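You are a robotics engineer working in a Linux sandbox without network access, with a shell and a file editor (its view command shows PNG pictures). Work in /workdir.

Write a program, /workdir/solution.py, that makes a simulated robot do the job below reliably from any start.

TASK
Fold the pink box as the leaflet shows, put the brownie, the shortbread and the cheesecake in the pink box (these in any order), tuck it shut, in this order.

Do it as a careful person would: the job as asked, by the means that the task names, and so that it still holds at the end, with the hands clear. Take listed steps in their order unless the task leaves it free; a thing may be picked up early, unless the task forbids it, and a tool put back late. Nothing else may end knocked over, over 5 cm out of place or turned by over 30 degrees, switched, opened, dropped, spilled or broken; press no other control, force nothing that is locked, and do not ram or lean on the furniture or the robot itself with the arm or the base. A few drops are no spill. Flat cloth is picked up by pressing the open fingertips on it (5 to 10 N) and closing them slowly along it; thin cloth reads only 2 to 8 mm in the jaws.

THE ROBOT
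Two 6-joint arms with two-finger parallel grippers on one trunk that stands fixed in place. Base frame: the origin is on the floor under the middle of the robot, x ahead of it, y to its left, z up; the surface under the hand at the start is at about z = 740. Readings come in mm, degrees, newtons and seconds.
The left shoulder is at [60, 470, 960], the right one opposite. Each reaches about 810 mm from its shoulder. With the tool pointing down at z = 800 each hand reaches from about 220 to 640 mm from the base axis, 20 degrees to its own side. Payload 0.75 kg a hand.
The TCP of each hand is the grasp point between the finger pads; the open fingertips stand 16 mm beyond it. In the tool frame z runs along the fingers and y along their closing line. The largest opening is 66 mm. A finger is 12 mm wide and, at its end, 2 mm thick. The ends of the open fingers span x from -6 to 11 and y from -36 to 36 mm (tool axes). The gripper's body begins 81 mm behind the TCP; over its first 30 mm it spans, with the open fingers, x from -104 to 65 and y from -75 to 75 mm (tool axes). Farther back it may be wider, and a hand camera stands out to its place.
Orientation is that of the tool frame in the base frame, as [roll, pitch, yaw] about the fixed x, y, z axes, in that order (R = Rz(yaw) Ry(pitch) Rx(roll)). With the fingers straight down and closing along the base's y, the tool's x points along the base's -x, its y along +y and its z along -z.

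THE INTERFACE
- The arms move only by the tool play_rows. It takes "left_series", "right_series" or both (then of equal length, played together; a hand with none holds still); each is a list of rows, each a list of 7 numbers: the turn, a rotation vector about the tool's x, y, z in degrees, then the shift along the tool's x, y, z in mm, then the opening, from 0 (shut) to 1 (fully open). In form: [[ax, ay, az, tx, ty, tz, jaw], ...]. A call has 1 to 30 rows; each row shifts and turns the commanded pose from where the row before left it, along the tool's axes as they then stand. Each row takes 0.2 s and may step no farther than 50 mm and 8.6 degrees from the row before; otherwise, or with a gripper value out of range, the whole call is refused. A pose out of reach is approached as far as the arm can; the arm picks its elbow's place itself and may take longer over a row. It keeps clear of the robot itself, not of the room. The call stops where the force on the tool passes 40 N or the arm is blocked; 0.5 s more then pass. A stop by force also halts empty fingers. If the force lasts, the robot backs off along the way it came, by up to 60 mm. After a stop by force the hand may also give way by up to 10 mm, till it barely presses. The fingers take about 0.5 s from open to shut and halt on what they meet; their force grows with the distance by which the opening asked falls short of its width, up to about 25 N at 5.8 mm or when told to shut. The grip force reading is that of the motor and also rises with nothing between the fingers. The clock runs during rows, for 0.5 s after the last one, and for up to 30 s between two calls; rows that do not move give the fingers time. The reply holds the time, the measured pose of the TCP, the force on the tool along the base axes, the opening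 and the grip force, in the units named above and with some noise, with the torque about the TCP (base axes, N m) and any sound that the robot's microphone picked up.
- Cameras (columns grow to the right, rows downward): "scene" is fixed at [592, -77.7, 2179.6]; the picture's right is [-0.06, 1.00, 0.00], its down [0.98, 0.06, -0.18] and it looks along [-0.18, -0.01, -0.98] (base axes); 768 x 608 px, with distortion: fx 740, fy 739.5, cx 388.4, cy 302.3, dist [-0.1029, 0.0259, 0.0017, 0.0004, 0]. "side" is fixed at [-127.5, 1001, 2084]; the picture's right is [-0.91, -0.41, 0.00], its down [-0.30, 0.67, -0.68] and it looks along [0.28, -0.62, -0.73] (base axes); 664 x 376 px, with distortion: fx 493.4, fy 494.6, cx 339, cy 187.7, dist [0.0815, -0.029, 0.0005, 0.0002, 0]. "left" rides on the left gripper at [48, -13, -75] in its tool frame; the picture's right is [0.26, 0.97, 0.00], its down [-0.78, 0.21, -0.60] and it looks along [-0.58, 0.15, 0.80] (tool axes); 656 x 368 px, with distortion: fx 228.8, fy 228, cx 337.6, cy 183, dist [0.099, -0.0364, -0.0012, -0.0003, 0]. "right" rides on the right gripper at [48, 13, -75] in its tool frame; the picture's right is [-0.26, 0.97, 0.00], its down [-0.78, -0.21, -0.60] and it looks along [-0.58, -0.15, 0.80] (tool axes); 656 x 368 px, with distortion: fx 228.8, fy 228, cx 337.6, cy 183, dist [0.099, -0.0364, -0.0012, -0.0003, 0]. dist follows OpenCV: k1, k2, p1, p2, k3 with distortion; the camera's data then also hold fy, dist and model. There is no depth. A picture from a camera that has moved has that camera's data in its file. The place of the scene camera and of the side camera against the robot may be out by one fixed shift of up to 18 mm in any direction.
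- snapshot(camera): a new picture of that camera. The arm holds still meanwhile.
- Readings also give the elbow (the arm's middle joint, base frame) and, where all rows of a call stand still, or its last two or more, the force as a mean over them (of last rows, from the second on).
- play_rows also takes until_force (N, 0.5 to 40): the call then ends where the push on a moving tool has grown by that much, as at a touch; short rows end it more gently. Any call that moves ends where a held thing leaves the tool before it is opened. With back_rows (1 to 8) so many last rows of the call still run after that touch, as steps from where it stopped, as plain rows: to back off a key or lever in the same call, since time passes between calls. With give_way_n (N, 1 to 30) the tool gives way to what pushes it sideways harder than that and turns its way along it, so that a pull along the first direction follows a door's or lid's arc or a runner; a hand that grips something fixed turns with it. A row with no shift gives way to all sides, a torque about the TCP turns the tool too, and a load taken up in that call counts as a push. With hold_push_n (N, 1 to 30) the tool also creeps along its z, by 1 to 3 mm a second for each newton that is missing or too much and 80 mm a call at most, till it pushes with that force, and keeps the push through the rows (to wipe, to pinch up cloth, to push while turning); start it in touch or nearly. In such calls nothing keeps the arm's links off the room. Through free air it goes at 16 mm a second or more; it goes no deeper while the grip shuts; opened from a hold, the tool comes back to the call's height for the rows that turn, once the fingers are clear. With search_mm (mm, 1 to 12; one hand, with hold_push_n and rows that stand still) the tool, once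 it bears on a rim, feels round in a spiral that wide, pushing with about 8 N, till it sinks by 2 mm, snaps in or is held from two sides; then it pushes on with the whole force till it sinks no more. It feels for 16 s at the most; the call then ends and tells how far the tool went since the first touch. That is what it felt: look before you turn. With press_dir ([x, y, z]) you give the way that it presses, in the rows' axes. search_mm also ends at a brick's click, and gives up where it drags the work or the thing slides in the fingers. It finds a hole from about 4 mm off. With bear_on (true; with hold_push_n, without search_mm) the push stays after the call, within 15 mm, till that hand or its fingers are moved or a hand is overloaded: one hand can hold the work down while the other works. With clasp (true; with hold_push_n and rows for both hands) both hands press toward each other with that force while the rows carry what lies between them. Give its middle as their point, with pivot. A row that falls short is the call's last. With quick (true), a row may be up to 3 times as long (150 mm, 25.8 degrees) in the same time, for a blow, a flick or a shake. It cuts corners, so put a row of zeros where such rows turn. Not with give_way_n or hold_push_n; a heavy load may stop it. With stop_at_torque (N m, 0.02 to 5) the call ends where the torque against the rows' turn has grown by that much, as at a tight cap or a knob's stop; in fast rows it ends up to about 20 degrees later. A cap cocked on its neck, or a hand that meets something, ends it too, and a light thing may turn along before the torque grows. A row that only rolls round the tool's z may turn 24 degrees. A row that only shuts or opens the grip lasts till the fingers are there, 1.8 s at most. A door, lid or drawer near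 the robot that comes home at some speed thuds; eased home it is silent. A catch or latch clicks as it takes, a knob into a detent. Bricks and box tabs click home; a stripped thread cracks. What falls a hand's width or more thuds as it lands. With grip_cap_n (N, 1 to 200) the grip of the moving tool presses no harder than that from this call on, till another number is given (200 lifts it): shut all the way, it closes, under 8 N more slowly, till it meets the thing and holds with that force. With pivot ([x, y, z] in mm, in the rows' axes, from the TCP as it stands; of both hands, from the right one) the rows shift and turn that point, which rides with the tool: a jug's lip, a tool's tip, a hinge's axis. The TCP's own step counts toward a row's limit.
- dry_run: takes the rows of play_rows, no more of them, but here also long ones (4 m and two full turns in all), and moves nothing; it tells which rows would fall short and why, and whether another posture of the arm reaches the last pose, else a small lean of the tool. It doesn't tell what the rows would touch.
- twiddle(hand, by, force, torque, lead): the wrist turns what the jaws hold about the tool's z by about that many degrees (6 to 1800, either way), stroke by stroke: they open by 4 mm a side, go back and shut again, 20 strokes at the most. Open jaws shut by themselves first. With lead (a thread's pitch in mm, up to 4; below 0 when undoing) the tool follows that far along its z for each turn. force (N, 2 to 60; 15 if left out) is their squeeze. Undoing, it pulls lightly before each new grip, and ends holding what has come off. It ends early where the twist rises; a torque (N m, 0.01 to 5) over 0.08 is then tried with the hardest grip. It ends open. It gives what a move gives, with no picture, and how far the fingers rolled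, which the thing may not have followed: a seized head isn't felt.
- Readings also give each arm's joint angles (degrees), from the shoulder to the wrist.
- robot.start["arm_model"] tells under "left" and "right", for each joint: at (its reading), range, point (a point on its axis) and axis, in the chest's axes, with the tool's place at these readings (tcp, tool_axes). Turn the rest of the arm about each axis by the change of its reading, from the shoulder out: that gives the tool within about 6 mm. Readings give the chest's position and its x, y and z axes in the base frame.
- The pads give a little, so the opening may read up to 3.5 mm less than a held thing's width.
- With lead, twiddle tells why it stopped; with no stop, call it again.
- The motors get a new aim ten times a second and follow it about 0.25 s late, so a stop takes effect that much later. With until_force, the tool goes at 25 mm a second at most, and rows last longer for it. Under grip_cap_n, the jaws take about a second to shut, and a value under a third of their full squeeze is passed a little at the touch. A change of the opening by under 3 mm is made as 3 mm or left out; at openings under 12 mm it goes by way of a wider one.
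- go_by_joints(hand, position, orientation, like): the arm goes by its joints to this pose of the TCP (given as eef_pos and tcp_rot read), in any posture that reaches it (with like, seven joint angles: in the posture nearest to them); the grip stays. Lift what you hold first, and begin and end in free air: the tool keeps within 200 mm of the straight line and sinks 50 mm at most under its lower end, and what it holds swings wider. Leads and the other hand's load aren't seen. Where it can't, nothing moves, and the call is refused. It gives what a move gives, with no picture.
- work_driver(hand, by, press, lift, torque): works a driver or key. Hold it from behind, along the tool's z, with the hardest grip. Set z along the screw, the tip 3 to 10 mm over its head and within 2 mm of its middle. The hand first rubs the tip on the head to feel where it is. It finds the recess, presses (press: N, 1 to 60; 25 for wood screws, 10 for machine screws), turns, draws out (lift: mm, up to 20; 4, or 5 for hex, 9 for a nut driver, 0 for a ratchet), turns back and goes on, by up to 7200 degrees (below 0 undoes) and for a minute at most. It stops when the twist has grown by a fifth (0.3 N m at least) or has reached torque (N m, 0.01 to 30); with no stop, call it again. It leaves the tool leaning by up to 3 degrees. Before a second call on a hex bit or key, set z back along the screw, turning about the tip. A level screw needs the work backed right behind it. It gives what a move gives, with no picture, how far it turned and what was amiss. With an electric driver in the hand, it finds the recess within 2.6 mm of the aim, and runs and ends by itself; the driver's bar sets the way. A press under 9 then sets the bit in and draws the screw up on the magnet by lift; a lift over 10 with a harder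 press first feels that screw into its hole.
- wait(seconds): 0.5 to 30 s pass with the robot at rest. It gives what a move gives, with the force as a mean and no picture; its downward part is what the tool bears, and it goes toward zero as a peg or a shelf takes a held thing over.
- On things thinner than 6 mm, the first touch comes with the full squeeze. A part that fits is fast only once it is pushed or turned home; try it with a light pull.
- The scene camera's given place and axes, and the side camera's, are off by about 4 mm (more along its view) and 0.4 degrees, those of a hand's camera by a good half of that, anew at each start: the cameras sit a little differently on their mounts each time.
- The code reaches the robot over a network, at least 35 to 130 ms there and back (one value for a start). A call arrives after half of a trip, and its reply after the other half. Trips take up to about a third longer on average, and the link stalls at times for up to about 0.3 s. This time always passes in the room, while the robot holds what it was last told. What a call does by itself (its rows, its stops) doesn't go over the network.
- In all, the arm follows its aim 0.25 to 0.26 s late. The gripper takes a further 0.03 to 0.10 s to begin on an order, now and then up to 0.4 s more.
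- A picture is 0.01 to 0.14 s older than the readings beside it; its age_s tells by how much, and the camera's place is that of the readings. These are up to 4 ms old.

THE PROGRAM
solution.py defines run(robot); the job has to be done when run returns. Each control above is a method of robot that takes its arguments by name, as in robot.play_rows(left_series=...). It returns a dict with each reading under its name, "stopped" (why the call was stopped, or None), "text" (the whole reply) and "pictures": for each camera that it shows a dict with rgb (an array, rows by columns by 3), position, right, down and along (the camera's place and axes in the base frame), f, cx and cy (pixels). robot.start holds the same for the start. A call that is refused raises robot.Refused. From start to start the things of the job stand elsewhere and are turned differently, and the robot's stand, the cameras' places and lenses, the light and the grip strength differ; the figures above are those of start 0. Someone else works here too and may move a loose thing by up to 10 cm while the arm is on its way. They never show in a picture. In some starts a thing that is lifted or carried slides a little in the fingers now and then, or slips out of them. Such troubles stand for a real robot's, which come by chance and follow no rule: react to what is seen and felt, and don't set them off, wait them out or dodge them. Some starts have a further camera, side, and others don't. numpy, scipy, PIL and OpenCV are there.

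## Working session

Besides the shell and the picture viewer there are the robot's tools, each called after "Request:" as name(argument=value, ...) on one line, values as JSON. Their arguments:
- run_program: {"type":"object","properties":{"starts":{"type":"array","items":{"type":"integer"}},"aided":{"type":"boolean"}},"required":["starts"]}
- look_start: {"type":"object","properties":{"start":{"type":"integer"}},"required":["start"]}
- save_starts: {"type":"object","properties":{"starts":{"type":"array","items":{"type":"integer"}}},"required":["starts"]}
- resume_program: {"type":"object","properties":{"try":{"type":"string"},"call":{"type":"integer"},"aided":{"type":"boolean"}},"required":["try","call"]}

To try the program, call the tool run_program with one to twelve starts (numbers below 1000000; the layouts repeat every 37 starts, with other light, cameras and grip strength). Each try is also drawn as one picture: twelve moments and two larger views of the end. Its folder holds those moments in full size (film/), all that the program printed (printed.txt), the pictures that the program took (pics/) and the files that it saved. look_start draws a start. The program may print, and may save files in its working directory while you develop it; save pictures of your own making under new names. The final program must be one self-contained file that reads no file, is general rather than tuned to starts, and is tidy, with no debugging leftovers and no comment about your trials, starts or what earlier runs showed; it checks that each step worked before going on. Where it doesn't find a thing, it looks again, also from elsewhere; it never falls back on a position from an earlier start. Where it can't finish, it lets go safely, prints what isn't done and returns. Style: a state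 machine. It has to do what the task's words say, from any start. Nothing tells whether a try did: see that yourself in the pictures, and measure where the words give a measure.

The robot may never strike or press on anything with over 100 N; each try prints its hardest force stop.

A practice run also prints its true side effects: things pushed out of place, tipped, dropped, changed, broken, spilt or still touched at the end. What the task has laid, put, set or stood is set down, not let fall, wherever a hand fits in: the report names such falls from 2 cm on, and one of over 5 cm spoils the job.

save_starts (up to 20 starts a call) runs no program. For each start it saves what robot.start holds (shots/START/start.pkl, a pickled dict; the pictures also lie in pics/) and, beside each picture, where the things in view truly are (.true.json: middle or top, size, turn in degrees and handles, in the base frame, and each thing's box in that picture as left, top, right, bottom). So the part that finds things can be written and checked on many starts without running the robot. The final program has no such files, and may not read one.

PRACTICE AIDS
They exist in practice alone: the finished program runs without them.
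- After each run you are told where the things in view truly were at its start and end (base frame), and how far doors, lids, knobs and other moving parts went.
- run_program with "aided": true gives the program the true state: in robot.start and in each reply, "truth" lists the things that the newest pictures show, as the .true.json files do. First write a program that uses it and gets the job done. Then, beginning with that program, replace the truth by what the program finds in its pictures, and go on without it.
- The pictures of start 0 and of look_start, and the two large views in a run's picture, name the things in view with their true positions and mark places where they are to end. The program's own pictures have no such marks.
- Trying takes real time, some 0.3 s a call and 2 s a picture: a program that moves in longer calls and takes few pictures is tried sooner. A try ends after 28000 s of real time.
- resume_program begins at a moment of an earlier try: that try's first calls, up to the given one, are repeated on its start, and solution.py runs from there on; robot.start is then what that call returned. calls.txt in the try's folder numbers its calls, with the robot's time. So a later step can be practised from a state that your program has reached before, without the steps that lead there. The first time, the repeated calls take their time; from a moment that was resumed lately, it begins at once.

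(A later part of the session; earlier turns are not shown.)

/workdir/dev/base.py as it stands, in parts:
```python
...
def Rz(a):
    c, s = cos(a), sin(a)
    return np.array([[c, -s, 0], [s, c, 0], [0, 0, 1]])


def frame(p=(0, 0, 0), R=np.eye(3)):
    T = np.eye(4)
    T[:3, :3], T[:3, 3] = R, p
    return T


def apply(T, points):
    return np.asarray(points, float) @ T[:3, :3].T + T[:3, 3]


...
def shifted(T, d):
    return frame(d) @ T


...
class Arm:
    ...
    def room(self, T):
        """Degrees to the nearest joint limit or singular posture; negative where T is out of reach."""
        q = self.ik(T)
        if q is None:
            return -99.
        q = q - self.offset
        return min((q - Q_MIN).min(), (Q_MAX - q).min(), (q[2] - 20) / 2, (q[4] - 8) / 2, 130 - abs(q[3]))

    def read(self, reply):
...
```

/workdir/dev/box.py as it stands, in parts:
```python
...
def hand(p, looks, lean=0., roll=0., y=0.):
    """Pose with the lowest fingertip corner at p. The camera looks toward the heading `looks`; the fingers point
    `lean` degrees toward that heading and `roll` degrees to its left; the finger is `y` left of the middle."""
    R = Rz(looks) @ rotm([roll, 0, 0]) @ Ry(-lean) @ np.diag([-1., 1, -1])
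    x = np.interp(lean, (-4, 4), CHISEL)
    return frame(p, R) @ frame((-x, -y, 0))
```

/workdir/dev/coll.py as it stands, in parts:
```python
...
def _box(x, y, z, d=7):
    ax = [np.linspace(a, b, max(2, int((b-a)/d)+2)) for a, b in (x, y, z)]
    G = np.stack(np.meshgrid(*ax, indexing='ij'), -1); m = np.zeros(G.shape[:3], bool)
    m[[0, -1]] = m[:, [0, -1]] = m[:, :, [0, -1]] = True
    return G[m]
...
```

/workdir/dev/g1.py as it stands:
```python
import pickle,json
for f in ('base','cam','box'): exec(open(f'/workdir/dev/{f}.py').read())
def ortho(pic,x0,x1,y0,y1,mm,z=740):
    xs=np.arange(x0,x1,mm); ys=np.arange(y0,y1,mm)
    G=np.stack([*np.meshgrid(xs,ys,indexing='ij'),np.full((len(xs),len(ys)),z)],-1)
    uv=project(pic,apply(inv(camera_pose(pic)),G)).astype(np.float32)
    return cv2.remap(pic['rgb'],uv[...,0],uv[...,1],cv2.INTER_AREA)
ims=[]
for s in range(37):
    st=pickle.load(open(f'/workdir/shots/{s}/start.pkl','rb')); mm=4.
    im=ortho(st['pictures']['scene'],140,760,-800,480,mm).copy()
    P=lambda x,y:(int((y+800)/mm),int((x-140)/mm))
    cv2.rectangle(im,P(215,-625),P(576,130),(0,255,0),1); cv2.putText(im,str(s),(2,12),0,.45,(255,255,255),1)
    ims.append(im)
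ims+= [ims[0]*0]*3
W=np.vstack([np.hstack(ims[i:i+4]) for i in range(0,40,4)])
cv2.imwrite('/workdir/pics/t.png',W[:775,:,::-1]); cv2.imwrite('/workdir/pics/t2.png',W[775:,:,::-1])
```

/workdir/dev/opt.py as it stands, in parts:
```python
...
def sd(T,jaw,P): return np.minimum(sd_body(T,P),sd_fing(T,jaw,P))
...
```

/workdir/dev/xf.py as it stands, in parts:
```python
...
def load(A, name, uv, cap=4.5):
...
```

```bash
cd /workdir; for r in 048 050 051 052 053 056; do d=$(ls -d runs/${r}_*); echo "#### $d"; sed -n '/^def run/,$p' $d/solution.py; cut -c1-170 $d/printed.txt | head -24; done
```

```text
#### runs/048_start23
def run(robot):
    global B
    begin(robot, '045_start23/ck_a.pkl')
    retruth()
    carry(R, 'near side', 0, -1, 0, std(385, -110)); look(R); rep('carried')
    checkpoint('c', rb, g, B)
    hold(R, (-45, -30), -6, 26, force=20, jaw=.5)
    checkpoint('h', rb, g, B)
    raise_front(L)
    checkpoint('r', rb, g, B)
    lock_front(L)
    checkpoint('l', rb, g, B)
    g.take(rb.wait(seconds=5)); fsay('wait', L); rb.dump()
carried w 1.8 212 carried  WT=9 IW=10 LS=82 RS=81 lb=64 rb=80 rf=82 LW=1 RW=1 | [386, -111, 741] y-180 t0
CHECKPOINT c call 212
CHECKPOINT h call 215
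under [179.6  22.4] w 65.8 F [10.  3.  9.] [0.1, 8.8, 9.5, 80.9, 82.1, 77.3]  [388, -109, 741] y-180 t0;
up [152.8  71.7] w 65.9 F [ 2. -0. -6.] [17.7, 18.3, 17.4, 80.9, 82.1, 77.3]  [388, -109, 741] y-180 t0;
up [112.3  97.6] w 65.9 F [7. 4. 2.] [45.5, 24.4, 23.4, 80.9, 82.1, 78.3]  [389, -109, 741] y-180 t0;
up [69.4 96.2] w 65.6 F [7. 2. 4.] [85.8, 18.0, 16.9, 79.8, 88.6, 88.5]  [389, -109, 741] y-180 t0;
over [52.9 88.2] w 65.3 F [7. 2. 8.] [93.6, 37.1, 23.2, 79.5, 110.5, 107.3]  [389, -108, 741] y-180 t0;
over [49.4 83.4] w 64.6 F [13.  5. 24.] [94.0, 49.2, 25.3, 79.4, 114.7, 111.1]  [389, -109, 741] y-180 t0;
held [49.7 80.3] w 64.3 F [ 6.  4. 20.] [92.8, 60.7, 23.3, 82.8, 116.7, 114.4]  [389, -109, 741] y-180 t0;
back [117.3  77.3] w 65.8 F [-7. -4. -2.] [52.9, 33.0, 12.0, 82.6, 82.4, 81.6]  [389, -109, 741] y-180 t0;
CHECKPOINT r call 224
under [108.7  53.3] w 65.8 F [5. 3. 2.] [52.4, 32.9, 12.0, 82.6, 82.4, 81.4]  [390, -109, 741] y-180 t0;
up [74.8 68.9] w 65.9 F [8. 3. 3.] [90.1, 31.9, 12.0, 80.9, 93.2, 93.7]  [390, -109, 741] y-180 t0;
over [77.5 73.2] w 55.8 F [-3. -3.  2.] [90.7, 25.1, 10.9, 80.3, 93.3, 93.6]  [390, -110, 741] y-179 t0;
level [72.2 65.9] w 55.8 F [ 5.  3. 13.] [89.9, 37.9, 18.6, 80.3, 94.4, 94.8]  [390, -110, 741] y-179 t0;
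down [74.4 56.3] w 55.4 F [ 5.  2. 18.] [85.0, 43.4, 39.1, 80.3, 88.5, 88.5]  [390, -110, 741] y-179 t0;
down [74.4 55.2] w 55.0 F [ 7.  4. 24.] [85.0, 43.3, 41.9, 80.4, 88.5, 88.5]  [390, -110, 741] y-179 t0;
shut [86.3 52.3] w 54.2 F [ 0.  1. 19.] [72.2, 43.5, 56.3, 80.6, 85.6, 85.6]  [390, -110, 741] y-179 t0;
CHECKPOINT l call 232
wait [87.4 51.8] w 54.1 F [ 2.  2. 20.] [71.2, 41.2, 60.1, 80.7, 85.4, 85.4]  [390, -110, 741] y-179 t0;
#### runs/050_start23
def run(robot):
    global B
    begin(robot, '049_start23/ck_p.pkl')
    A = L; H = R
    P = lambda z: B@hand([92, -70, z], 32, 40)
    g.move({H: [H.goal, shifted(H.goal, [0, 0, 10]), shifted(H.goal, [0, 0, 80]), (P(85), 0), P(68)]}); g.settle(H); fsay('above', H)
    g.move({H: [P(58), (P(55), 0, (0, 0, -10))]}, step=3, rest=3); fsay('press', H)
    g.move({A: [(A.goal, 0)]}, rest=6, grip_cap_n=6); fsay('light', A)
    g.move({H: [(P(53), 0, (0, 0, -22))]}, step=3, rest=8); fsay('press', H)
    for k in range(2): g.take(rb.wait(seconds=4)); fsay('held', H)
    checkpoint('q', rb, g, B)
    g.move({A: [(A.goal, 14/66)]}, rest=6); fsay('open', A)
    g.move({A: [(A.goal, 0)]}, rest=10, grip_cap_n=200); fsay('shut', A)
    g.move({A: [(A.goal, .4), A.goal]}, rest=3); fsay('open', A)
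    g.move({H: [P(56), P(64), P(100)]}, step=8); fsay('off', H)
    g.move({A: [sect((93.5, 90), 0, beta=10)]}, step=10); fsay('free', A)
    home(L); look(R); checkpoint('a', rb, g, B); rb.dump()
above [95.5 68.6] w 0.0 F [  8. -11.  -3.] [90.5, 59.0, 120.4, 87.9, 90.0, 90.0]  [383, -90, 742] y-178 t0;
press [93.8 59.8] w 0.0 F [-4.  5. 11.] [90.5, 59.3, 120.2, 87.9, 90.0, 90.0]  [383, -89, 742] y-178 t0;
light [93.7 29.9] w 8.6 F [-4. -2. -3.] [90.5, 60.3, 119.2, 88.0, 90.0, 90.0]  [383, -89, 742] y-178 t0;
press [93.8 59.4] w 0.0 F [-1.  3. 20.] [90.5, 61.1, 118.4, 88.0, 90.0, 90.0]  [383, -89, 742] y-179 t0;
held [94.  59.4] w 0.0 F [-1.  2. 20.] [90.4, 61.5, 118.1, 88.0, 90.0, 90.0]  [383, -89, 742] y-179 t0;
held [87.4 51.8] w 0.0 F [-5.  4. 17.] [90.3, 64.0, 115.7, 88.1, 89.8, 89.8]  [383, -88, 743] y-179 t1;
CHECKPOINT q call 251
open [95.8 29.8] w 15.0 F [ 1. -1.  0.] [89.4, 55.8, 110.9, 87.5, 89.6, 89.6]  [383, -85, 742] y-178 t0;
shut [96.2 29.8] w 8.3 F [-0. -0. -0.] [90.5, 59.6, 119.9, 87.9, 90.0, 90.0]  [385, -86, 742] y-178 t0;
open [95.9 30. ] w 26.6 F [3. 2. 0.] [88.8, 51.2, 107.0, 87.5, 89.5, 89.5]  [384, -85, 742] y-178 t0;
off [ 91.5 100.4] w 0.0 F [-1.  2. -3.] [88.2, 49.2, 101.8, 87.3, 89.4, 89.4]  [384, -82, 742] y-178 t0;
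free [96.6 83.1] w 26.9 F [ 1. -1. -4.] [87.4, 46.7, 97.1, 87.1, 89.3, 89.3]  [381, -75, 776] y-178 t8;
CHECKPOINT a call 259
#### runs/051_start23
def run(robot):
    global B
    begin(robot, '049_start23/ck_p.pkl')
    A = L; H = R
    g.move({H: [H.goal, shifted(H.goal, [0, 0, 10]), B@hand([10, -48, 8], -6, 35)]}, step=10); g.picture('right'); fsay('r', H)
    g.move({H: [B@hand([30, -55, 8], 14, 42)]}, step=10); g.picture('right'); g.picture('left'); fsay('r', H)
    for t in rb.truth: print(t)
    g.move({A: [(A.goal, 16/66)]}, rest=6); fsay('open', A); g.picture('right')
    rb.dump()
r [14.6 11.1] w 33.0 F [-3.  4.  3.] [90.5, 58.8, 120.6, 87.8, 90.0, 90.0]  [383, -90, 742] y-178 t0;
r [36.  11.6] w 32.3 F [-6.  8.  4.] [90.5, 59.1, 120.3, 87.8, 90.0, 0.0]  [394, -82, 741] y-176 t0;
{'name': 'pink box', 'centre': [394.0, -82.0, 741.0], 'size': [183.0, 193.0, 3.0], 'yaw': -176.0, 'tilt': 0, 'foot_top_z': [740.0, 743.0]}
{'name': 'brownie', 'centre': [436.0, 206.0, 751.0], 'size': [50.0, 50.0, 22.0], 'yaw': -148.0, 'tilt': 0, 'foot_top_z': [740.0, 762.0]}
{'name': 'pink box inside', 'top': [394.0, -84.0, 743.0], 'size': [156.0, 156.0], 'yaw': -176.0}
{'name': 'shortbread', 'centre': [308.0, 267.0, 749.0], 'size': [65.0, 40.0, 19.0], 'yaw': -5.0, 'tilt': 0, 'foot_top_z': [740.0, 759.0]}
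{'name': 'cheesecake', 'centre': [529.0, 270.0, 751.0], 'size': [65.0, 42.0, 23.0], 'yaw': 179.0, 'tilt': 0, 'foot_top_z': [740.0, 763.0]}
{'name': 'pink box right front ear', 'centre': [324.0, 6.0, 768.0], 'handles': [[347.0, 8.0, 765.0]], 'moves': 'turns', 'axis': [0.04, 0.0, -1.0], 'pivot': [295.0, 4.0, 7
{'name': 'pink box left side', 'centre': [486.0, -75.0, 767.0], 'moves': 'turns', 'axis': [0.08, -1.0, 0.0], 'pivot': [486.0, -75.0, 741.0], 'now': 87.8, 'shut_open': [90
{'name': 'pink box wall top', 'centre': [387.0, 11.0, 794.0], 'moves': 'turns', 'axis': [1.0, 0.08, 0.0], 'pivot': [387.0, 14.0, 792.0], 'now': 59.1, 'shut_open': [90.0, 
{'name': 'pink box inner wall', 'centre': [387.0, 8.0, 771.0], 'handles': [[387.0, 8.0, 754.0]], 'moves': 'turns', 'axis': [1.0, 0.08, 0.0], 'pivot': [387.0, 8.0, 796.0],
{'name': 'pink box front wall', 'centre': [387.0, 14.0, 767.0], 'moves': 'turns', 'axis': [1.0, 0.08, 0.0], 'pivot': [387.0, 14.0, 741.0], 'now': 90.5, 'shut_open': [90.0
{'name': 'pink box right side', 'centre': [302.0, -89.0, 767.0], 'moves': 'turns', 'axis': [-0.08, 1.0, 0.0], 'pivot': [303.0, -89.0, 741.0], 'now': 87.8, 'shut_open': [9
{'name': 'pink box left back ear', 'centre': [469.0, -182.0, 768.0], 'handles': [[450.0, -193.0, 759.0]], 'moves': 'turns', 'axis': [-0.04, 0.0, -1.0], 'pivot': [494.0, -
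{'name': 'pink box back wall', 'centre': [404.0, -204.0, 742.0], 'moves': 'turns', 'axis': [-1.0, -0.08, 0.0], 'pivot': [402.0, -178.0, 741.0], 'now': 0.0, 'shut_open': [
{'name': 'pink box right back ear', 'centre': [338.0, -185.0, 768.0], 'handles': [[360.0, -187.0, 765.0]], 'moves': 'turns', 'axis': [-0.04, 0.0, 1.0], 'pivot': [309.0, -
{'name': 'pink box lid', 'centre': [413.0, -321.0, 742.0], 'moves': 'turns', 'axis': [-1.0, -0.08, 0.0], 'pivot': [406.0, -229.0, 742.0], 'now': -0.0, 'shut_open': [90.0,
{'name': 'pink box left lid wing', 'centre': [520.0, -316.0, 742.0], 'handles': [[536.0, -326.0, 742.0]], 'moves': 'turns', 'axis': [0.08, -1.0, 0.0], 'pivot': [500.0, -3
open [98.  28.9] w 15.5 F [-4. -3. -1.] [89.8, 49.4, 116.8, 87.3, 89.6, 0.0]  [395, -79, 742] y-176 t0;
#### runs/052_start23
def run(robot):
    global B
    begin(robot, '049_start23/ck_p.pkl')
    A = L; H = R
    S = lambda z: sect((93.5, z), 0, v=66, beta=24)
    g.move({A: [(A.goal, 18/66)]}, rest=2); g.move({A: [S(28)]}, turn=3); g.move({A: [(S(28), 0)]}, rest=15); fsay('repinched', A)
    P = lambda z, u=105: B@hand([u, -45, z], 270, 0, 54)
    g.move({H: [H.goal, shifted(H.goal, [0, 0, 10]), shifted(H.goal, [0, 0, 90])]})
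    g.move({H: [(T, 0) for T in swing(H, P(105, 20))]+[P(80, 90), P(70)]}); g.settle(H); fsay('above', H)
    checkpoint('q', rb, g, B)
    g.move({H: [P(60), (P(57), 0, (0, 0, -10))]}, step=3, rest=3); fsay('press', H)
    g.move({H: [(P(54), 0, (0, 0, -24))]}, step=3, rest=8); fsay('press', H)
    g.move({A: [(A.goal, 14/66)]}, rest=10); fsay('open', A)
    for k in range(3): g.take(rb.wait(seconds=4)); fsay('held', H)
    g.move({A: [(A.goal, 0)]}, rest=10, grip_cap_n=8); fsay('light', A)
    for k in range(2): g.take(rb.wait(seconds=4)); fsay('held', H)
    g.move({A: [(A.goal, 0)]}, rest=10, grip_cap_n=200); fsay('shut', A)
    g.move({A: [(A.goal, .4), A.goal]}, rest=3); fsay('open', A)
    checkpoint('a', rb, g, B); rb.dump()
repinched [92.9 30.5] w 7.8 F [-8. -2.  0.] [90.5, 58.0, 121.3, 87.8, 90.0, 90.0]  [384, -90, 741] y-178 t0;
above [105.1  69.3] w 0.0 F [-3.  5.  1.] [90.5, 58.8, 120.6, 87.9, 90.0, 90.0]  [383, -89, 742] y-179 t0;
CHECKPOINT q call 249
press [105.3  55.4] w 0.0 F [-1.  4.  8.] [90.5, 59.0, 120.5, 87.9, 90.0, 90.0]  [383, -89, 742] y-179 t0;
press [105.7  55.3] w 0.0 F [-4.  5. 19.] [90.5, 59.6, 119.9, 88.0, 90.0, 90.0]  [383, -89, 742] y-179 t0;
open [94.3 30.9] w 14.2 F [-0. -1. -1.] [89.9, 63.5, 107.4, 88.0, 89.6, 89.6]  [383, -88, 742] y-179 t0;
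held [105.9  54.8] w 0.0 F [-1.  3. 17.] [89.7, 64.9, 104.3, 88.1, 89.6, 89.6]  [382, -88, 742] y-179 t0;
held [106.1  54.8] w 0.0 F [-1.  2. 18.] [89.6, 65.3, 103.7, 88.1, 89.6, 89.6]  [382, -88, 742] y-179 t0;
held [106.1  54.5] w 0.0 F [-0.  1. 16.] [89.4, 68.2, 101.1, 88.1, 89.6, 89.6]  [382, -88, 742] y-179 t0;
light [95.4 31.2] w 11.2 F [ 2.  0. -0.] [89.5, 70.2, 104.5, 88.2, 89.8, 89.8]  [382, -88, 742] y-179 t0;
held [106.1  54.2] w 0.0 F [-1.  2. 17.] [89.5, 70.2, 104.7, 88.2, 89.8, 89.8]  [382, -88, 742] y-179 t0;
held [106.1  54.2] w 0.0 F [-0.  1. 16.] [89.6, 70.1, 104.8, 88.2, 89.8, 89.8]  [383, -88, 742] y-179 t0;
shut [95.7 31. ] w 8.2 F [-4. -1.  0.] [90.0, 70.1, 110.0, 88.4, 89.6, 89.6]  [383, -88, 742] y-179 t0;
open [94.9 31.1] w 26.2 F [-2. -1. -1.] [89.8, 69.7, 108.4, 88.3, 89.6, 89.6]  [383, -88, 741] y-179 t0;
CHECKPOINT a call 260
#### runs/053_start23
def run(robot):
    global B
    begin(robot, '052_start23/ck_a.pkl')
    A = L; H = R
    P = lambda z, u=105: B@hand([u, -45, z], 270, 0, 54)
    g.move({A: [(A.goal, 1.)]}, rest=4); fsay('wide', H)
    for k in range(2): g.take(rb.wait(seconds=5)); fsay('held', H)
    g.move({H: [(P(52), 0, (0, 0, -32))]}, step=3, rest=8); fsay('press', H)
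    for k in range(3): g.take(rb.wait(seconds=5)); fsay('held', H)
    g.move({H: [(P(54), 0), P(62), P(75)]}, step=4, rest=8); fsay('off', H)
    g.take(rb.wait(seconds=5)); fsay('held', H); g.picture('right'); g.picture('left')
    checkpoint('a', rb, g, B); rb.dump()
wide [106.3  54.6] w 0.0 F [ 0.  0. 17.] [89.8, 69.7, 108.4, 88.3, 89.6, 89.6]  [383, -88, 741] y-179 t0;
held [106.3  54.6] w 0.0 F [-1.  0. 17.] [89.8, 69.7, 108.1, 88.3, 89.6, 89.6]  [383, -88, 741] y-179 t0;
held [106.4  54.6] w 0.0 F [-0. -0. 16.] [89.8, 69.8, 107.8, 88.3, 89.6, 89.6]  [383, -88, 741] y-179 t0;
press [106.4  54.4] w 0.0 F [-2.  2. 24.] [89.7, 70.1, 107.3, 88.3, 89.6, 89.6]  [383, -88, 741] y-179 t0;
held [106.5  54.4] w 0.0 F [-2.  2. 25.] [89.7, 70.2, 107.0, 88.3, 89.6, 89.6]  [383, -88, 741] y-179 t0;
held [106.6  54.4] w 0.0 F [-1.  1. 24.] [89.7, 70.2, 106.6, 88.3, 89.6, 89.6]  [383, -88, 741] y-179 t0;
held [106.7  54.4] w 0.0 F [-1.  1. 24.] [89.6, 70.2, 106.4, 88.3, 89.6, 89.6]  [383, -88, 741] y-179 t0;
off [103.5  70.6] w 0.0 F [ 4. -4. -4.] [87.2, 51.1, 83.5, 85.6, 89.2, 89.2]  [383, -89, 741] y-179 t0;
held [103.   71.2] w 0.0 F [ 2. -3. -3.] [87.1, 50.6, 83.5, 85.6, 89.2, 89.2]  [383, -89, 741] y-179 t0;
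CHECKPOINT a call 271
#### runs/056_start23
def run(robot):
    global B
    begin(robot, '055_start23/ck_a.pkl')
    g.move({R: [shifted(R.goal, [0, 0, 50])]}); look(R)
    carry(R, 'near side', -40, -1, 0, std(385, -40)); look(R)
    fold(R, 'far wing', (-245, 1, 0), (-245, 1, 0)); rep('fw')
    checkpoint('w', rb, g, B)
    fold(R, 'flap', (0, 1, 0), (0, 1, 0)); rep('fl')
    checkpoint('f', rb, g, B)
    carry(R, 'near side', -40, -1, 0, std(445, 0)); look(R)
    fold(R, 'near wing', (-225, -1, 0), (-225, -1, 0)); rep('nw')
    checkpoint('a', rb, g, B); rb.dump()
carried w 1.8 22: w 49.0 (80.5, 30.0) F [ -0. -10.  25.]; 30: w 38.6 (80.5, 13.5) F [-2. -2. 26.]; far wing prise w 50.4 38.6 0.0 ang 13.5 F [-1.6 -1.9 25.6]
296 prised  FW=90 WT=80 LS=89 lb=64 rb=79 rf=90 LW=14 | [378, -35, 742] y179 t0
in w 44.2 a 13.5; shut w 7.8 a 42.0; top w 6.2 a 115.8; held w 6.2 a 116.7; 305 rest  FW=90 WT=80 LS=89 lb=64 rb=79 rf=90 LW=66 RW=1 | [383, -41, 741] y179 t0
in w 43.8 a 66.0; shut w 2.9 a 78.2; top w 3.5 a 133.0; held w 3.5 a 133.5; 314 rest  FW=90 WT=80 LS=89 lb=64 rb=79 rf=90 LW=79 RW=1 | [381, -47, 741] y180 t0
316 fw  FW=90 WT=80 RS=89 lb=64 rb=79 rf=90 LW=79 RW=1 | [381, -47, 741] y180 t0
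CHECKPOINT w call 316
22: w 44.6 (80.4, 28.0) F [-9.  8. 22.]; 30: w 43.5 (80.4, 36.3) F [-10.   5.  20.]; flap prise w 45.8 43.5 8.3 ang 36.3 F [-9.5  5.5 20.2]
322 prised  FW=90 WT=80 IW=99 lb=64 rb=79 rf=90 FL=13 LW=79 RW=1 | [382, -34, 742] y-180 t0
in w 44.2 a 13.3; shut w 3.8 a 61.8; top w 1.8 a 135.6; held w 1.8 a 135.8; 331 rest  FW=90 WT=80 IW=99 lb=64 rb=79 rf=90 FL=76 LW=79 RW=1 | [379, -47, 742] y-179 t0
in w 43.8 a 75.5; shut w 1.8 a 84.2; top w 1.8 a 138.9; held w 1.8 a 139.0; 340 rest  FW=90 WT=80 IW=99 lb=64 rb=79 rf=90 FL=83 LW=79 RW=1 | [372, -48, 742] y-178 t0
342 fl  FW=90 WT=80 RS=89 lb=64 rb=79 rf=90 FL=83 LW=79 RW=1 | [372, -48, 742] y-178 t0
CHECKPOINT f call 342
carried w 1.9 22: w 41.4 (80.3, 26.1) F [-1.  8. 18.]; 30: w 40.5 (80.3, 33.3) F [-1.  8. 15.]; near wing prise w 42.6 40.5 8.9 ang 33.3 F [-1.3  7.6 15.2]
357 prised  FW=90 WT=80 RS=89 lb=64 rb=79 rf=90 FL=83 LW=79 RW=11 | [456, 12, 742] y-178 t0
   !! 361 ['stopped in row 9 (right hand): the force on the tool passed its limit at 40 N (the readings are from after the stop); the commanded pose is now the measured o
   STOP stopped in row 9 (right hand): the force on the tool passed its limit at 40 N (the readings are from after the stop); the commanded pose is now the measured one [
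in w 45.0 a 11.2; shut w 6.2 a 32.4;    !! 364 ['stopped in row 6 (right hand): the held thing left the tool; the commanded pose is now the measured one']
top w 0.0 a 13.6; held w 0.0 a 13.6; 367 rest  FW=90 WT=80 RS=89 lb=64 rb=79 rf=90 FL=82 LW=79 RW=14 | [474, 16, 742] y-176 t0
   !! 371 ['stopped in row 9 (right hand): the force on the tool passed its limit at 42 N (the readings are from after the stop); the commanded pose is now the measured o
   STOP stopped in row 9 (right hand): the force on the tool passed its limit at 42 N (the readings are from after the stop); the commanded pose is now the measured one [
in w 44.0 a 13.6;    !! 372 ['stopped in row 4 (right hand): the force on the tool passed its limit at 40 N (the readings are from after the stop); the commanded pose is 
   STOP stopped in row 4 (right hand): the force on the tool passed its limit at 40 N (the readings are from after the stop); the commanded pose is now the measured one [
shut w 7.0 a 40.3; Traceback (most recent call last):
  File "<frozen runpy>", line 203, in _run_module_as_main
```

```bash
cd /workdir; for r in 049 054 055 ; do d=$(ls -d runs/${r}_*); echo "#### $d"; sed -n '/^def run/,$p' $d/solution.py; cut -c1-170 $d/printed.txt | head -24; done; cut -c1-200 runs/076_start23/printed.txt | head -30
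```

```text
#### runs/049_start23
def run(robot):
    global B
    begin(robot, '047_start23/ck_l.pkl')
    A = L; beta = 10
    def S(b, roll, g_, f=None): return (sect(b, roll, g_/2, beta=beta), g_/66, f)
    g.move({A: [S((98.5, 28), 0, 27, F(-1, 0, -6))]}, step=4, rest=3); fsay('down', A)
    g.take(rb.wait(seconds=5)); fsay('wait', A)
    g.move({A: [(sect((93.5, 30), 0, beta=beta), 0, F(0, 0, -4))]}, step=3, rest=6); fsay('shut', A)
    for k in range(6):
        g.take(rb.wait(seconds=4)); fsay('held', A)
        if A.width < 8.3: break
    checkpoint('p', rb, g, B)
    for k in range(3):
        g.move({A: [(sect((93.5, where(A)[2]), 0, beta=beta), 0, F(0, 0, -24))]}, step=4, rest=15); fsay('drag', A)
    for k in range(3):
        g.move({A: [(sect((93.5, max(8, where(A)[2])), 0, beta=beta), 0, F(0, 0, -24))]}, step=4, rest=6, grip_cap_n=14); fsay('drag light', A)
    rb.dump()
down [83.3 34.8] w 28.5 F [ 6.  1. 13.] [89.5, 25.2, 113.1, 84.5, 89.8, 89.8]  [383, -90, 741] y-178 t0;
wait [83.6 30.7] w 26.6 F [ 1. -1.  8.] [90.5, 28.6, 116.2, 85.7, 90.9, 90.9]  [383, -90, 741] y-178 t0;
shut [91.6 30.6] w 10.1 F [-5. -2.  1.] [90.5, 50.0, 123.7, 87.3, 89.9, 89.9]  [383, -90, 741] y-178 t0;
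held [92.8 30. ] w 7.8 F [-6. -2.  2.] [90.5, 58.3, 121.1, 87.7, 90.0, 90.0]  [383, -90, 741] y-178 t0;
CHECKPOINT p call 242
drag [93.1 29.8] w 8.0 F [-12.  -5.  19.] [90.5, 59.6, 119.9, 87.9, 90.0, 90.0]  [383, -90, 741] y-178 t0;
drag [93.3 29.9] w 8.0 F [-8. -4. 19.] [90.5, 59.8, 119.7, 87.9, 90.0, 90.0]  [383, -90, 741] y-178 t0;
drag [93.4 29.9] w 8.0 F [-8. -5. 19.] [90.5, 59.9, 119.6, 87.9, 90.0, 90.0]  [383, -89, 741] y-178 t0;
drag light [93.6 29.7] w 8.3 F [-10.  -5.  18.] [90.5, 60.6, 118.9, 88.0, 90.0, 90.0]  [383, -89, 741] y-178 t0;
drag light [93.6 29.6] w 8.3 F [-6. -2. 17.] [90.5, 60.8, 118.7, 88.0, 90.0, 90.0]  [383, -89, 741] y-178 t0;
drag light [93.7 29.5] w 8.3 F [-5. -3. 18.] [90.5, 60.9, 118.6, 88.0, 90.0, 90.0]  [383, -89, 741] y-178 t0;
#### runs/054_start23
def run(robot):
    global B
    begin(robot, '052_start23/ck_a.pkl')
    A = L; H = R
    P = lambda z, u=105: B@hand([u, -45, z], 270, 0, 54)
    g.move({A: [(A.goal, 0)]}, rest=10, grip_cap_n=200); fsay('shut', A)
    g.move({H: [(P(52), 0, (0, 0, -30))]}, step=3, rest=8); fsay('press', H)
    for cap in (12, 8, 5, 3, 2):
        g.move({A: [(A.goal, 0)]}, rest=20, grip_cap_n=cap); fsay('cap %d %s' % (cap, g.reply['left_gripper_force']), A)
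    g.move({A: [(A.goal, 1.)]}, rest=4); fsay('wide', H)
    g.move({H: [(P(54), 0), P(62), P(75)]}, step=4, rest=8); fsay('off', H)
    checkpoint('a', rb, g, B); rb.dump()
shut [95.8 30.9] w 8.3 F [2. 1. 0.] [90.0, 71.7, 108.5, 88.4, 89.6, 0.0]  [383, -88, 742] y-179 t0;
press [106.1  54.3] w 0.0 F [-3.  2. 23.] [90.0, 71.7, 108.5, 88.4, 89.6, 0.0]  [383, -88, 742] y-179 t0;
cap 12 13.9 [95.5 30.8] w 8.6 F [-3. -0.  0.] [90.0, 72.4, 107.8, 88.5, 89.6, 0.0]  [383, -88, 742] y-179 t0;
cap 8 10.1 [95.5 30.8] w 8.8 F [-2. -1. -1.] [90.0, 73.8, 106.5, 88.5, 89.6, 0.0]  [383, -88, 742] y-179 t0;
cap 5 7.2 [96.1 30.8] w 9.0 F [ 2.  1. -0.] [89.9, 76.9, 103.4, 88.7, 89.6, 0.0]  [383, -88, 742] y-179 t0;
cap 3 4.3 [95.9 30.8] w 9.3 F [-0.  0.  0.] [89.9, 78.3, 102.1, 88.7, 89.6, 0.0]  [383, -88, 742] y-179 t0;
cap 2 3.6 [95.9 30.8] w 9.3 F [ 0. -1. -0.] [89.9, 78.4, 102.0, 88.7, 89.6, 0.0]  [384, -88, 742] y-179 t0;
wide [106.4  53.2] w 0.0 F [-1.  2. 22.] [89.8, 78.9, 100.2, 88.8, 89.6, 0.0]  [384, -88, 742] y-179 t0;
off [103.6  71.5] w 0.0 F [ 4. -4. -4.] [89.6, 75.4, 103.5, 88.6, 89.6, 0.0]  [383, -88, 742] y-179 t0;
CHECKPOINT a call 269
#### runs/055_start23
def run(robot):
    global B
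    begin(robot, '054_start23/ck_a.pkl')
    A = L; H = R
    P = lambda z, u=105: B@hand([u, -45, z], 270, 0, 54)
    g.move({L: [shifted(L.goal, [0, 0, 60])]}); home(L)
    g.move({H: [P(58), (P(51), 0, (0, 0, -34))]}, step=3, rest=8); fsay('press', H)
    for k in range(5): g.take(rb.wait(seconds=6)); fsay('held', H)
    print(g.reply['text'], list(g.reply))
    g.move({H: [(P(54), 0), P(62), P(75)]}, step=4, rest=8); fsay('off', H)
    checkpoint('a', rb, g, B); rb.dump()
   !! 272 ['heard: click, click']
press [105.   53.7] w 0.0 F [-3.  2. 26.] [89.5, 80.4, 98.6, 88.7, 89.6, 0.0]  [384, -87, 744] y-179 t1;
held [105.3  53.7] w 0.0 F [-2.  3. 28.] [89.5, 80.5, 98.6, 88.7, 89.6, 0.0]  [384, -87, 744] y-179 t1;
held [105.5  53.7] w 0.0 F [-2.  2. 26.] [89.5, 80.5, 98.6, 88.7, 89.6, 0.0]  [384, -87, 743] y-179 t1;
held [105.7  53.8] w 0.0 F [-2.  2. 26.] [89.5, 80.5, 98.6, 88.7, 89.6, 0.0]  [384, -87, 743] y-179 t1;
held [105.8  53.8] w 0.0 F [-2.  1. 27.] [89.5, 80.5, 98.6, 88.7, 89.6, 0.0]  [384, -87, 743] y-179 t1;
held [105.9  53.9] w 0.0 F [-1.  1. 26.] [89.5, 80.5, 98.6, 88.7, 89.6, 0.0]  [384, -86, 743] y-179 t1;
time_s: 751.5
left_eef_pos: [319.4, 253.5, 919.5]
left_tcp_rot: [-179.6, -2.0, -178.7]
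left_force: [0.9, -0.9, -0.2]
left_mean force: [0.96, -1.18, -0.68]
left_ft_torque: [-0.01, -0.05, 0.04]
left_grip_width: 65.8
left_gripper_force: 0.0
left_joint angles: [38.9, 3.1, 0.0, 114.2, 1.8, 64.0, 39.4]
left_elbow: [119.0, 422.8, 1256.2]
right_eef_pos: [434.8, 2.0, 801.7]
right_tcp_rot: [125.9, -0.4, -179.8]
right_force: [-1.2, -1.5, 26.3]
right_mean force: [-1.55, -1.44, 26.69]
right_ft_torque: [0.08, 0.25, 0.08]
right_grip_width: 0.0
right_gripper_force: 24.5
CHECKPOINT m call 520
half [-109.5   68.9] w 65.9 F [-4.  4.  1.] 70.5 [54.0, 0.0, 89.1, 91.5, 88.0, 88.9]  [370, 74, 741] y-178 t0;
braced [-81.5  68.5] w 65.9 F [-8.  6.  2.] 85.4 [53.6, 0.0, 89.1, 91.5, 89.2, 89.2]  [370, 74, 741] y-178 t0;
58 [-76.7  65.5] w 65.9 F [-6.  4.  1.] 86.2 [62.0, 56.2, 0.0, 91.5, 89.3, 89.3]  [370, 74, 741] y-178 t0;
l1 [-71.3  61.1] w 65.9 F [-6.  5.  2.] 89.3 [70.0, 56.2, 89.1, 91.5, 89.6, 89.6]  [370, 74, 741] y-178 t0;
flap [81.4 87.8] w 0.0 F [7. 4. 4.] 85.9 [77.1, 98.3, 0.0, 91.5, 89.3, 89.3]  [370, 74, 741] y-178 t0;
l 77 [79.5 71.3] w 0.0 F [ 3. -2.  3.] 86.5 [81.7, 98.8, 0.0, 91.3, 89.3, 89.3]  [370, 69, 741] y-178 t0;
l 82 [81.5 54.7] w 0.0 F [ 4. -0.  3.] 87.2 [86.2, 94.5, 0.0, 91.3, 89.4, 89.4]  [370, 68, 741] y-177 t0;
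L off [138.2 105.4] w 0.0 F [-3. -4. -3.] 87.0 [86.5, 90.8, 89.1, 91.3, 89.4, 89.4]  [369, 73, 741] y-177 t0;
CHECKPOINT n call 548
pressed [74.  48.4] w 0.0 F [ 0. -1.  5.] 88.6 [93.4, 86.6, 0.0, 91.2, 91.1, 91.1]  [368, 73, 741] y-177 t0;
off [ 72.1 107.3] w 0.0 F [-1. -1. -3.] 88.5 [93.6, 86.4, 89.1, 91.2, 90.9, 90.9]  [368, 73, 741] y-177 t0;
R off [-108.5  122.5] w 65.9 F [ 6. -6. -1.] 87.8 [94.3, 85.6, 0.0, 91.2, 90.0, 90.1]  [368, 73, 741] y-177 t0;
later [-110.5  124.2] w 65.9 F [ 3. -2. -1.] 87.8 [94.3, 85.6, 0.0, 91.2, 90.0, 90.1]  [368, 73, 741] y-177 t0;
later [-110.6  126.1] w 65.9 F [ 1. -1. -1.] 87.8 [94.3, 85.6, 0.0, 91.2, 90.0, 90.1]  [368, 73, 741] y-177 t0;
later [-110.7  127.4] w 65.9 F [ 1. -2. -1.] 87.8 [94.3, 85.6, 0.0, 91.2, 90.0, 90.1]  [368, 73, 741] y-177 t0;
```

View /workdir/runs/076_start23/film.png

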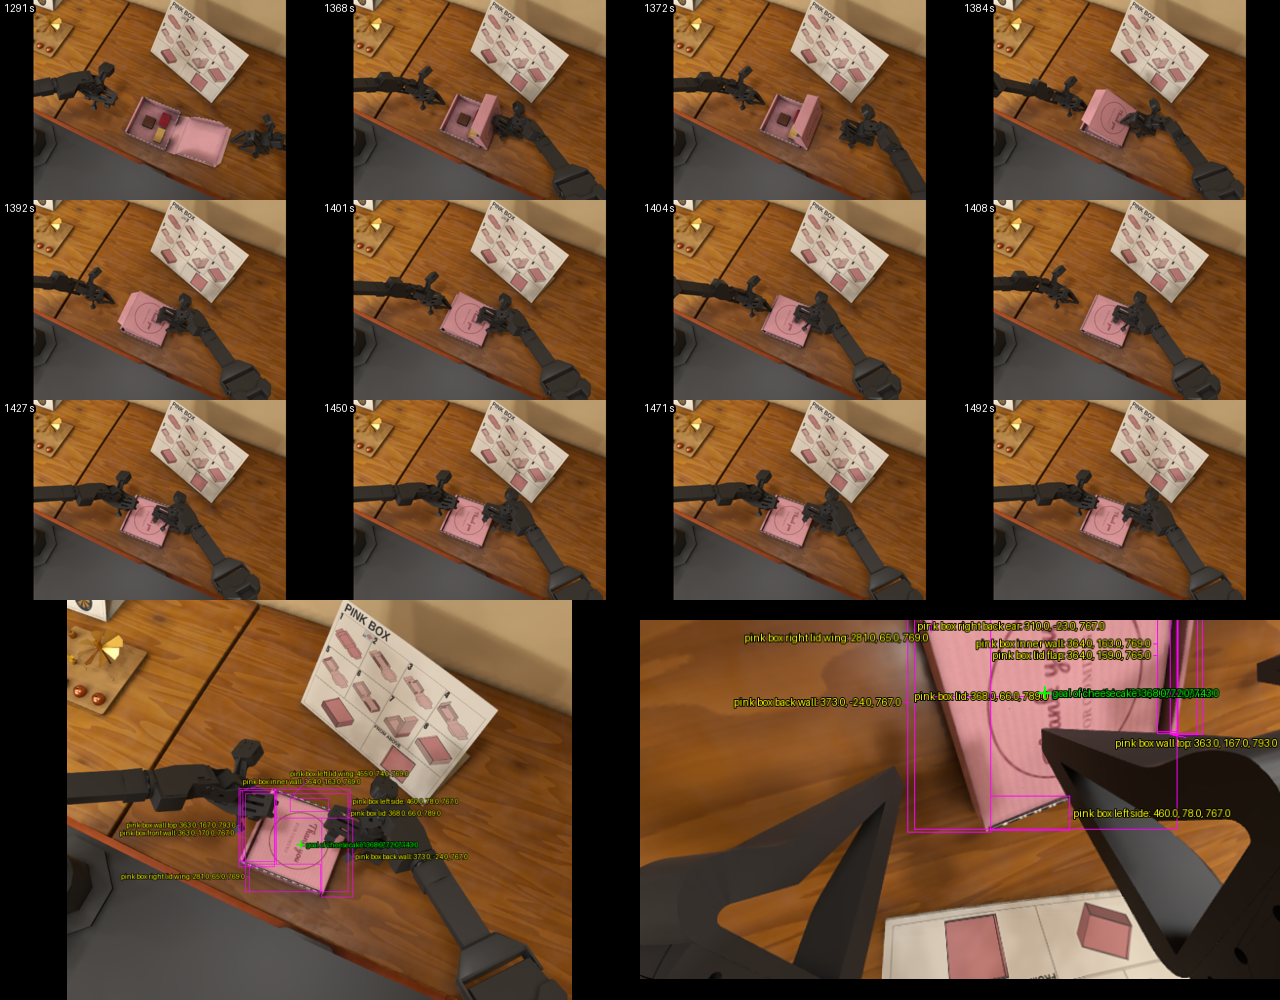

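```bash
cd /workdir; cat dev/g4.py dev/g5.py; python3 dev/g1.py; python3 - <<'E'
import json,pickle
for s in range(0,37,6):
    T=json.load(open(f'/workdir/shots/{s}/pics/000_scene.true.json'))['things']
    print(s,[(t['name'],t['foot_top_z']) for t in T if 'foot_top_z' in t])
E
```

```text
import pickle,sys,glob
for f in ('base','cam','box'): exec(open(f'/workdir/dev/{f}.py').read())
np.set_printoptions(precision=2,suppress=True,linewidth=200,formatter={'float':lambda v:'%5.2f'%v})
from collections import defaultdict
data=defaultdict(list)
for f in sorted(glob.glob('runs/*/dyn.pkl')):
    S=f.split('start')[1].split('/')[0]
    try: D=pickle.load(open(f,'rb'))
    except: continue
    for h in HANDS:
        a=Arm(h); last=None
        for d in D:
            s=d['arms'][h]
            if 'push' not in s or 'lead' not in s: continue
            a.offset=s['offset']; a.read({h+'_tcp_rot':s['rot'],h+'_eef_pos':s['pos'],h+'_grip_width':s['w'],h+'_force':s['F'],h+'_ft_torque':s['M']})
            qa=a.ik(s['aim'])
            if qa is None or np.any(s['push']) or a.pose[2,3]<795: last=qa; continue
            if last is not None and abs(qa-last).max()<.5: continue
            last=qa; data[S,h].append(np.r_[a.q,qa-a.q,s['lead']/FRICTION])
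def grav(a,q):
    R=a.fk(q)[:3,:3]; J=a.jacobian(q)[2]; 
    return J
for (S,h),v in data.items():
    v=np.unique(np.round(v,2),axis=0); a=Arm(h)
    if len(v)<15: continue
    print(S,h,len(v)); G=np.array([grav(a,q) for q in v[:,:6]])
    for j in range(6):
        y=v[:,6+j]
        for nm,A in (('f',[v[:,12+j]]),('f+q',[v[:,12+j],v[:,j]/90]),('f+q+g',[v[:,12+j],v[:,j]/90,G[:,j]/5])):
            A=np.c_[np.array(A).T,np.ones(len(v))]; c=np.linalg.lstsq(A,y,rcond=None)[0]
            print('  q%d'%(j+1),nm,c,'%.2f'%np.std(y-A@c),end=' |')
        print()
import pickle,json
for f in ('base','cam','box'): exec(open(f'/workdir/dev/{f}.py').read())
np.set_printoptions(precision=2,suppress=True,linewidth=200)
from collections import defaultdict
C=defaultdict(list)
for s in range(37):
    st=pickle.load(open(f'shots/{s}/start.pkl','rb')); pic=st['pictures']['scene']; im=pic['rgb'].astype(float)
    th={t['name']:t for t in json.load(open(f'shots/{s}/pics/000_scene.true.json'))['things']}
    f=im+2; bg=f[...,2]/f[...,1]; rg=f[...,0]/f[...,1]
    G=np.stack([*np.meshgrid(np.arange(330,600,6.),np.arange(-650,280,6.)),np.full((155,45),740.)],-1).reshape(-1,3)
    uv=project(pic,apply(inv(camera_pose(pic)),G)).round().astype(int); ok=(uv>=0).all(1)&(uv<im.shape[1::-1]).all(1); P=im[uv[ok,1],uv[ok,0]]
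    w=np.median(P[(P[:,2]<.72*P[:,1])&(P[:,0]>1.2*P[:,1])],0); p=np.median(P[(P[:,2]>.85*P[:,1])&(P[:,0]>1.13*P[:,1])&(P[:,2]>50)],0)
    out=[s,w,p]
    for n in ('brownie','shortbread','cheesecake'):
        if n not in th: continue
        l,t,r,b=th[n]['box']; c=np.median(im[int((t+b)/2)-4:int((t+b)/2)+5,int((l+r)/2)-4:int((l+r)/2)+5].reshape(-1,3),0); out.append(c); C[n].append(np.log((c+4)/(w+4)))
    if s%3==0: print(*out)
    C['pink'].append(np.log((p+4)/(w+4)))
for n,v in C.items():
    v=np.array(v); F=np.c_[v[:,0],v[:,1]-v[:,0],v[:,2]-v[:,0]]; print(n,len(v),np.percentile(F,[15,50,85],axis=0).T.tolist() and np.percentile(F,[15,50,85],axis=0).T.ravel())
0 [('pink box', [740.0, 743.0]), ('brownie', [740.0, 762.0]), ('shortbread', [740.0, 759.0]), ('cheesecake', [740.0, 763.0])]
6 [('pink box', [740.0, 743.0]), ('brownie', [740.0, 762.0]), ('shortbread', [740.0, 759.0]), ('cheesecake', [740.0, 763.0])]
12 [('pink box', [740.0, 743.0]), ('brownie', [740.0, 762.0]), ('shortbread', [740.0, 759.0]), ('cheesecake', [740.0, 763.0])]
18 [('pink box', [740.0, 743.0]), ('brownie', [740.0, 762.0]), ('shortbread', [740.0, 759.0]), ('cheesecake', [740.0, 763.0])]
24 [('pink box', [740.0, 743.0]), ('brownie', [740.0, 762.0]), ('shortbread', [740.0, 759.0]), ('cheesecake', [740.0, 763.0])]
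30 [('pink box', [740.0, 743.0]), ('brownie', [740.0, 762.0]), ('shortbread', [740.0, 759.0]), ('cheesecake', [740.0, 763.0])]
36 [('pink box', [740.0, 743.0]), ('brownie', [740.0, 762.0]), ('shortbread', [740.0, 759.0]), ('cheesecake', [740.0, 763.0])]
```

View /workdir/pics/t.png

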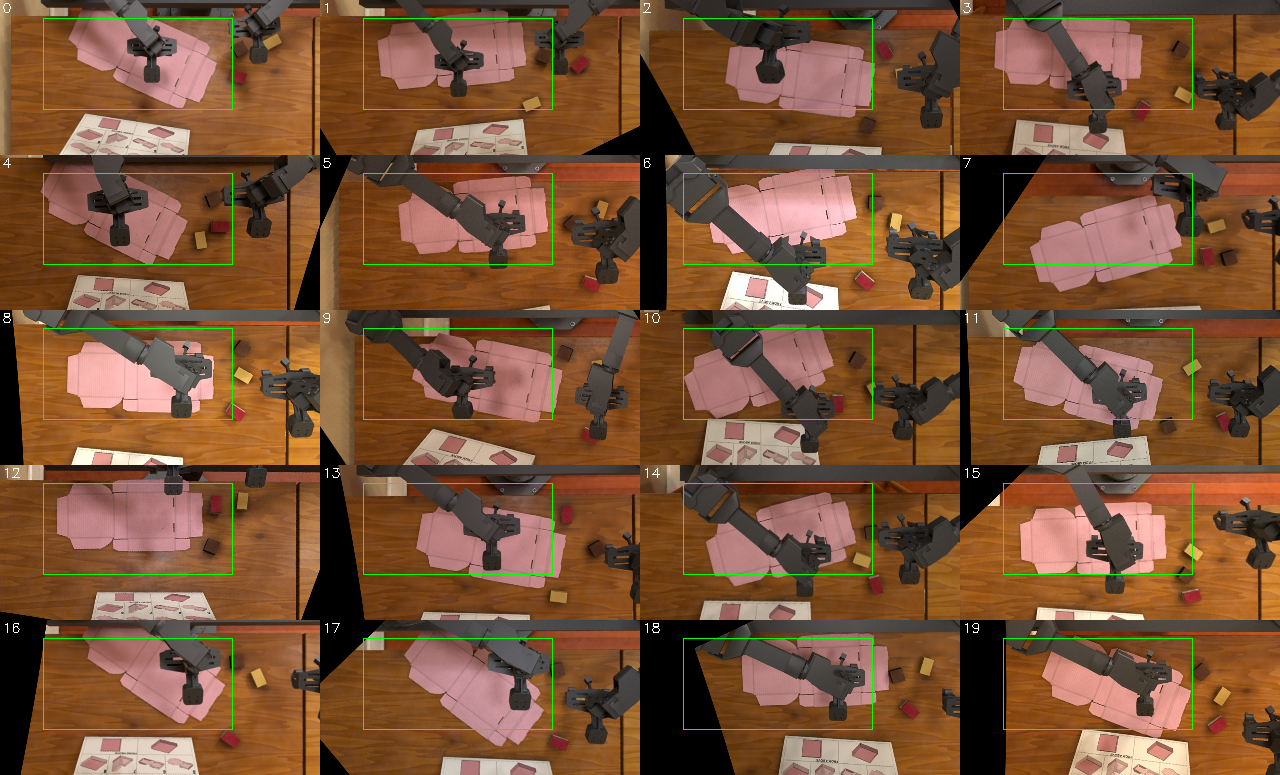

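```bash
cd /workdir; cat > dev/g6.py <<'E'
import json,pickle
exec(open('/workdir/dev/opt.py').read())
SZ={'brownie':(50,50,22),'shortbread':(65,40,19),'cheesecake':(65,42,23)}
def pts(t):
    s=t['size']; G=_box((-s[0]/2,s[0]/2),(-s[1]/2,s[1]/2),(0,s[2]),6); return apply(frame([*t['centre'][:2],740],Rz(t['yaw'])),G)
for s in range(37):
    T={t['name']:t for t in json.load(open(f'shots/{s}/pics/000_scene.true.json'))['things']}
    for c in ('left','right','side'):
        try:
            for t in json.load(open(f'shots/{s}/pics/000_{c}.true.json'))['things']: T.setdefault(t['name'],t)
        except FileNotFoundError: pass
    out=[]
    for n in SZ:
        if n not in T: out.append(n[:2]+' unseen'); continue
        t=T[n]; O=np.vstack([pts(T[m]) for m in SZ if m!=n and m in T]+[[[0,0,0]]]); best=None
        for A in (L,R):
          for turn in ((0,90,180,270) if n=='brownie' else (0,180)):
            for lean in (0,10,20,30,40,50,-10,-20,-30,-40):
              for roll in (0,8,-8,15,-15,25,-25):
                cost=abs(lean)+3*abs(roll)+40*(A is R)
                if best and cost>=best[0]: continue
                P=hand([*t['centre'][:2],744],t['yaw']+turn,lean,roll)
                if min(A.room(P),A.room(shifted(P,[0,0,40])))>3: best=(cost,A.name[0],lean,roll,int(sd(P,(t['size'][1]+14)/66,O).min()))
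        out.append('%s(%d,%d)%s'%(n[:2],*t['centre'][:2],'' if best and best[0]==0 and best[4]>10 else ' **'+str(best and best[1:])))
    print(s,'box',T['pink box']['centre'][:2],(T['pink box']['yaw']-90)%360,' '.join(out))
E
python3 dev/g6.py
```

```text
0 box [382.0, -159.0] 66.0 br(333,150) sh(305,276) ch(442,141)
1 box [332.0, -191.0] 96.0 br(360,90) sh(550,43) **('l', -20, 0, 91) ch(395,234)
2 box [441.0, -74.0] 82.0 br(627,112) **('l', 30, 0, 120) sh(422,255) ch(333,180)
3 box [353.0, -283.0] 87.0 br(332,76) sh(510,84) ch(572,-79) **('r', 0, -15, 116)
4 box [390.0, -278.0] 64.0 br(319,41) sh(480,-10) **('l', -40, 0, 3) ch(427,67)
5 box [378.0, -94.0] 95.0 br(416,212) sh(358,323) ch(648,286) **('l', 0, 8, 136)
6 box [341.0, -159.0] 101.0 br(320,125) sh(396,205) ch(626,87) **None
7 box [469.0, -137.0] 106.0 br(543,261) sh(419,211) ch(537,175)
8 box [403.0, -156.0] 89.0 br(291,159) sh(394,163) ch(539,135)
9 box [426.0, -46.0] 78.0 br(314,182) sh(375,311) ch(639,284) **('l', 0, 8, 145)
10 box [344.0, -248.0] 110.0 br(332,63) sh(451,130) ch(503,-15) **('l', 40, 0, 49)
11 box [449.0, -212.0] 76.0 br(599,27) **('l', 50, 0, 64) sh(367,120) ch(583,246)
12 box [339.0, -192.0] 91.0 br(465,46) sh(286,167) ch(300,61)
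13 box [459.0, -42.0] 80.0 br(465,293) sh(652,140) **('l', -10, -25, 102) ch(331,176)
14 box [411.0, -153.0] 105.0 br(398,126) sh(506,86) ch(604,142) **('l', -20, 0, 44)
15 box [431.0, -188.0] 92.0 br(577,93) **('l', 20, 0, 28) sh(484,121) ch(659,113) **('l', -30, -25, -4)
16 box [363.0, -134.0] 56.0 br(313,125) sh(378,209) ch(615,99) **('l', 0, -25, 115)
17 box [436.0, -129.0] 53.0 br(329,134) sh(440,207) ch(616,141) **('l', 0, -15, 73)
18 box [335.0, -12.0] 92.0 br(355,224) sh(318,339) ch(488,273)
19 box [428.0, -98.0] 70.0 br(341,161) sh(436,242) ch(550,225)
20 box [427.0, -208.0] 72.0 br(444,113) sh(297,31) ch(563,104) **('l', -20, 0, 41)
21 box [341.0, -211.0] 96.0 br(301,158) sh(457,109) ch(294,50)
22 box [393.0, -294.0] 94.0 br(288,-6) sh(388,91) ch(461,10) **('l', 20, 0, 32)
23 box [396.0, -62.0] 88.0 br(436,206) sh(308,267) ch(529,270)
24 box [457.0, -237.0] 126.0 br(321,41) sh(521,11) **('l', -30, 0, 16) ch(510,158)
25 box [302.0, -167.0] 74.0 br(599,83) **('l', 30, 0, 91) sh(319,153) ch(409,167)
26 box [472.0, -159.0] 65.0 br(412,64) sh(429,194) ch(283,24)
27 box [460.0, -187.0] 70.0 br(294,42) sh(543,84) **('l', -10, 0, 61) ch(487,217)
28 box [391.0, -136.0] 83.0 br(310,288) sh(572,90) **('l', 0, -15, 76) ch(412,207)
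29 box [464.0, -276.0] 81.0 br(357,201) sh(317,85) ch(463,9) **('l', 0, 8, 72)
30 box [300.0, -71.0] 89.0 br(314,230) sh(481,97) ch(551,303)
31 box [366.0, -135.0] 56.0 br(333,163) sh(327,234) **('l', 0, 0, 2) ch(452,332)
32 box [426.0, -125.0] 88.0 br(652,94) **('l', 50, 0, 50) sh(329,158) ch(460,125)
33 box [285.0, -184.0] 84.0 br(327,240) sh(477,39) **('l', -10, 0, 63) ch(372,153)
34 box [461.0, -94.0] 90.0 br(587,171) **('l', 10, 0, 92) sh(490,300) ch(321,182)
35 box [446.0, -186.0] 68.0 br(505,262) sh(372,154) ch(593,102) **('l', -20, 8, 78)
36 box [412.0, -78.0] 58.0 br(319,272) sh(341,172) ch(563,176)
```

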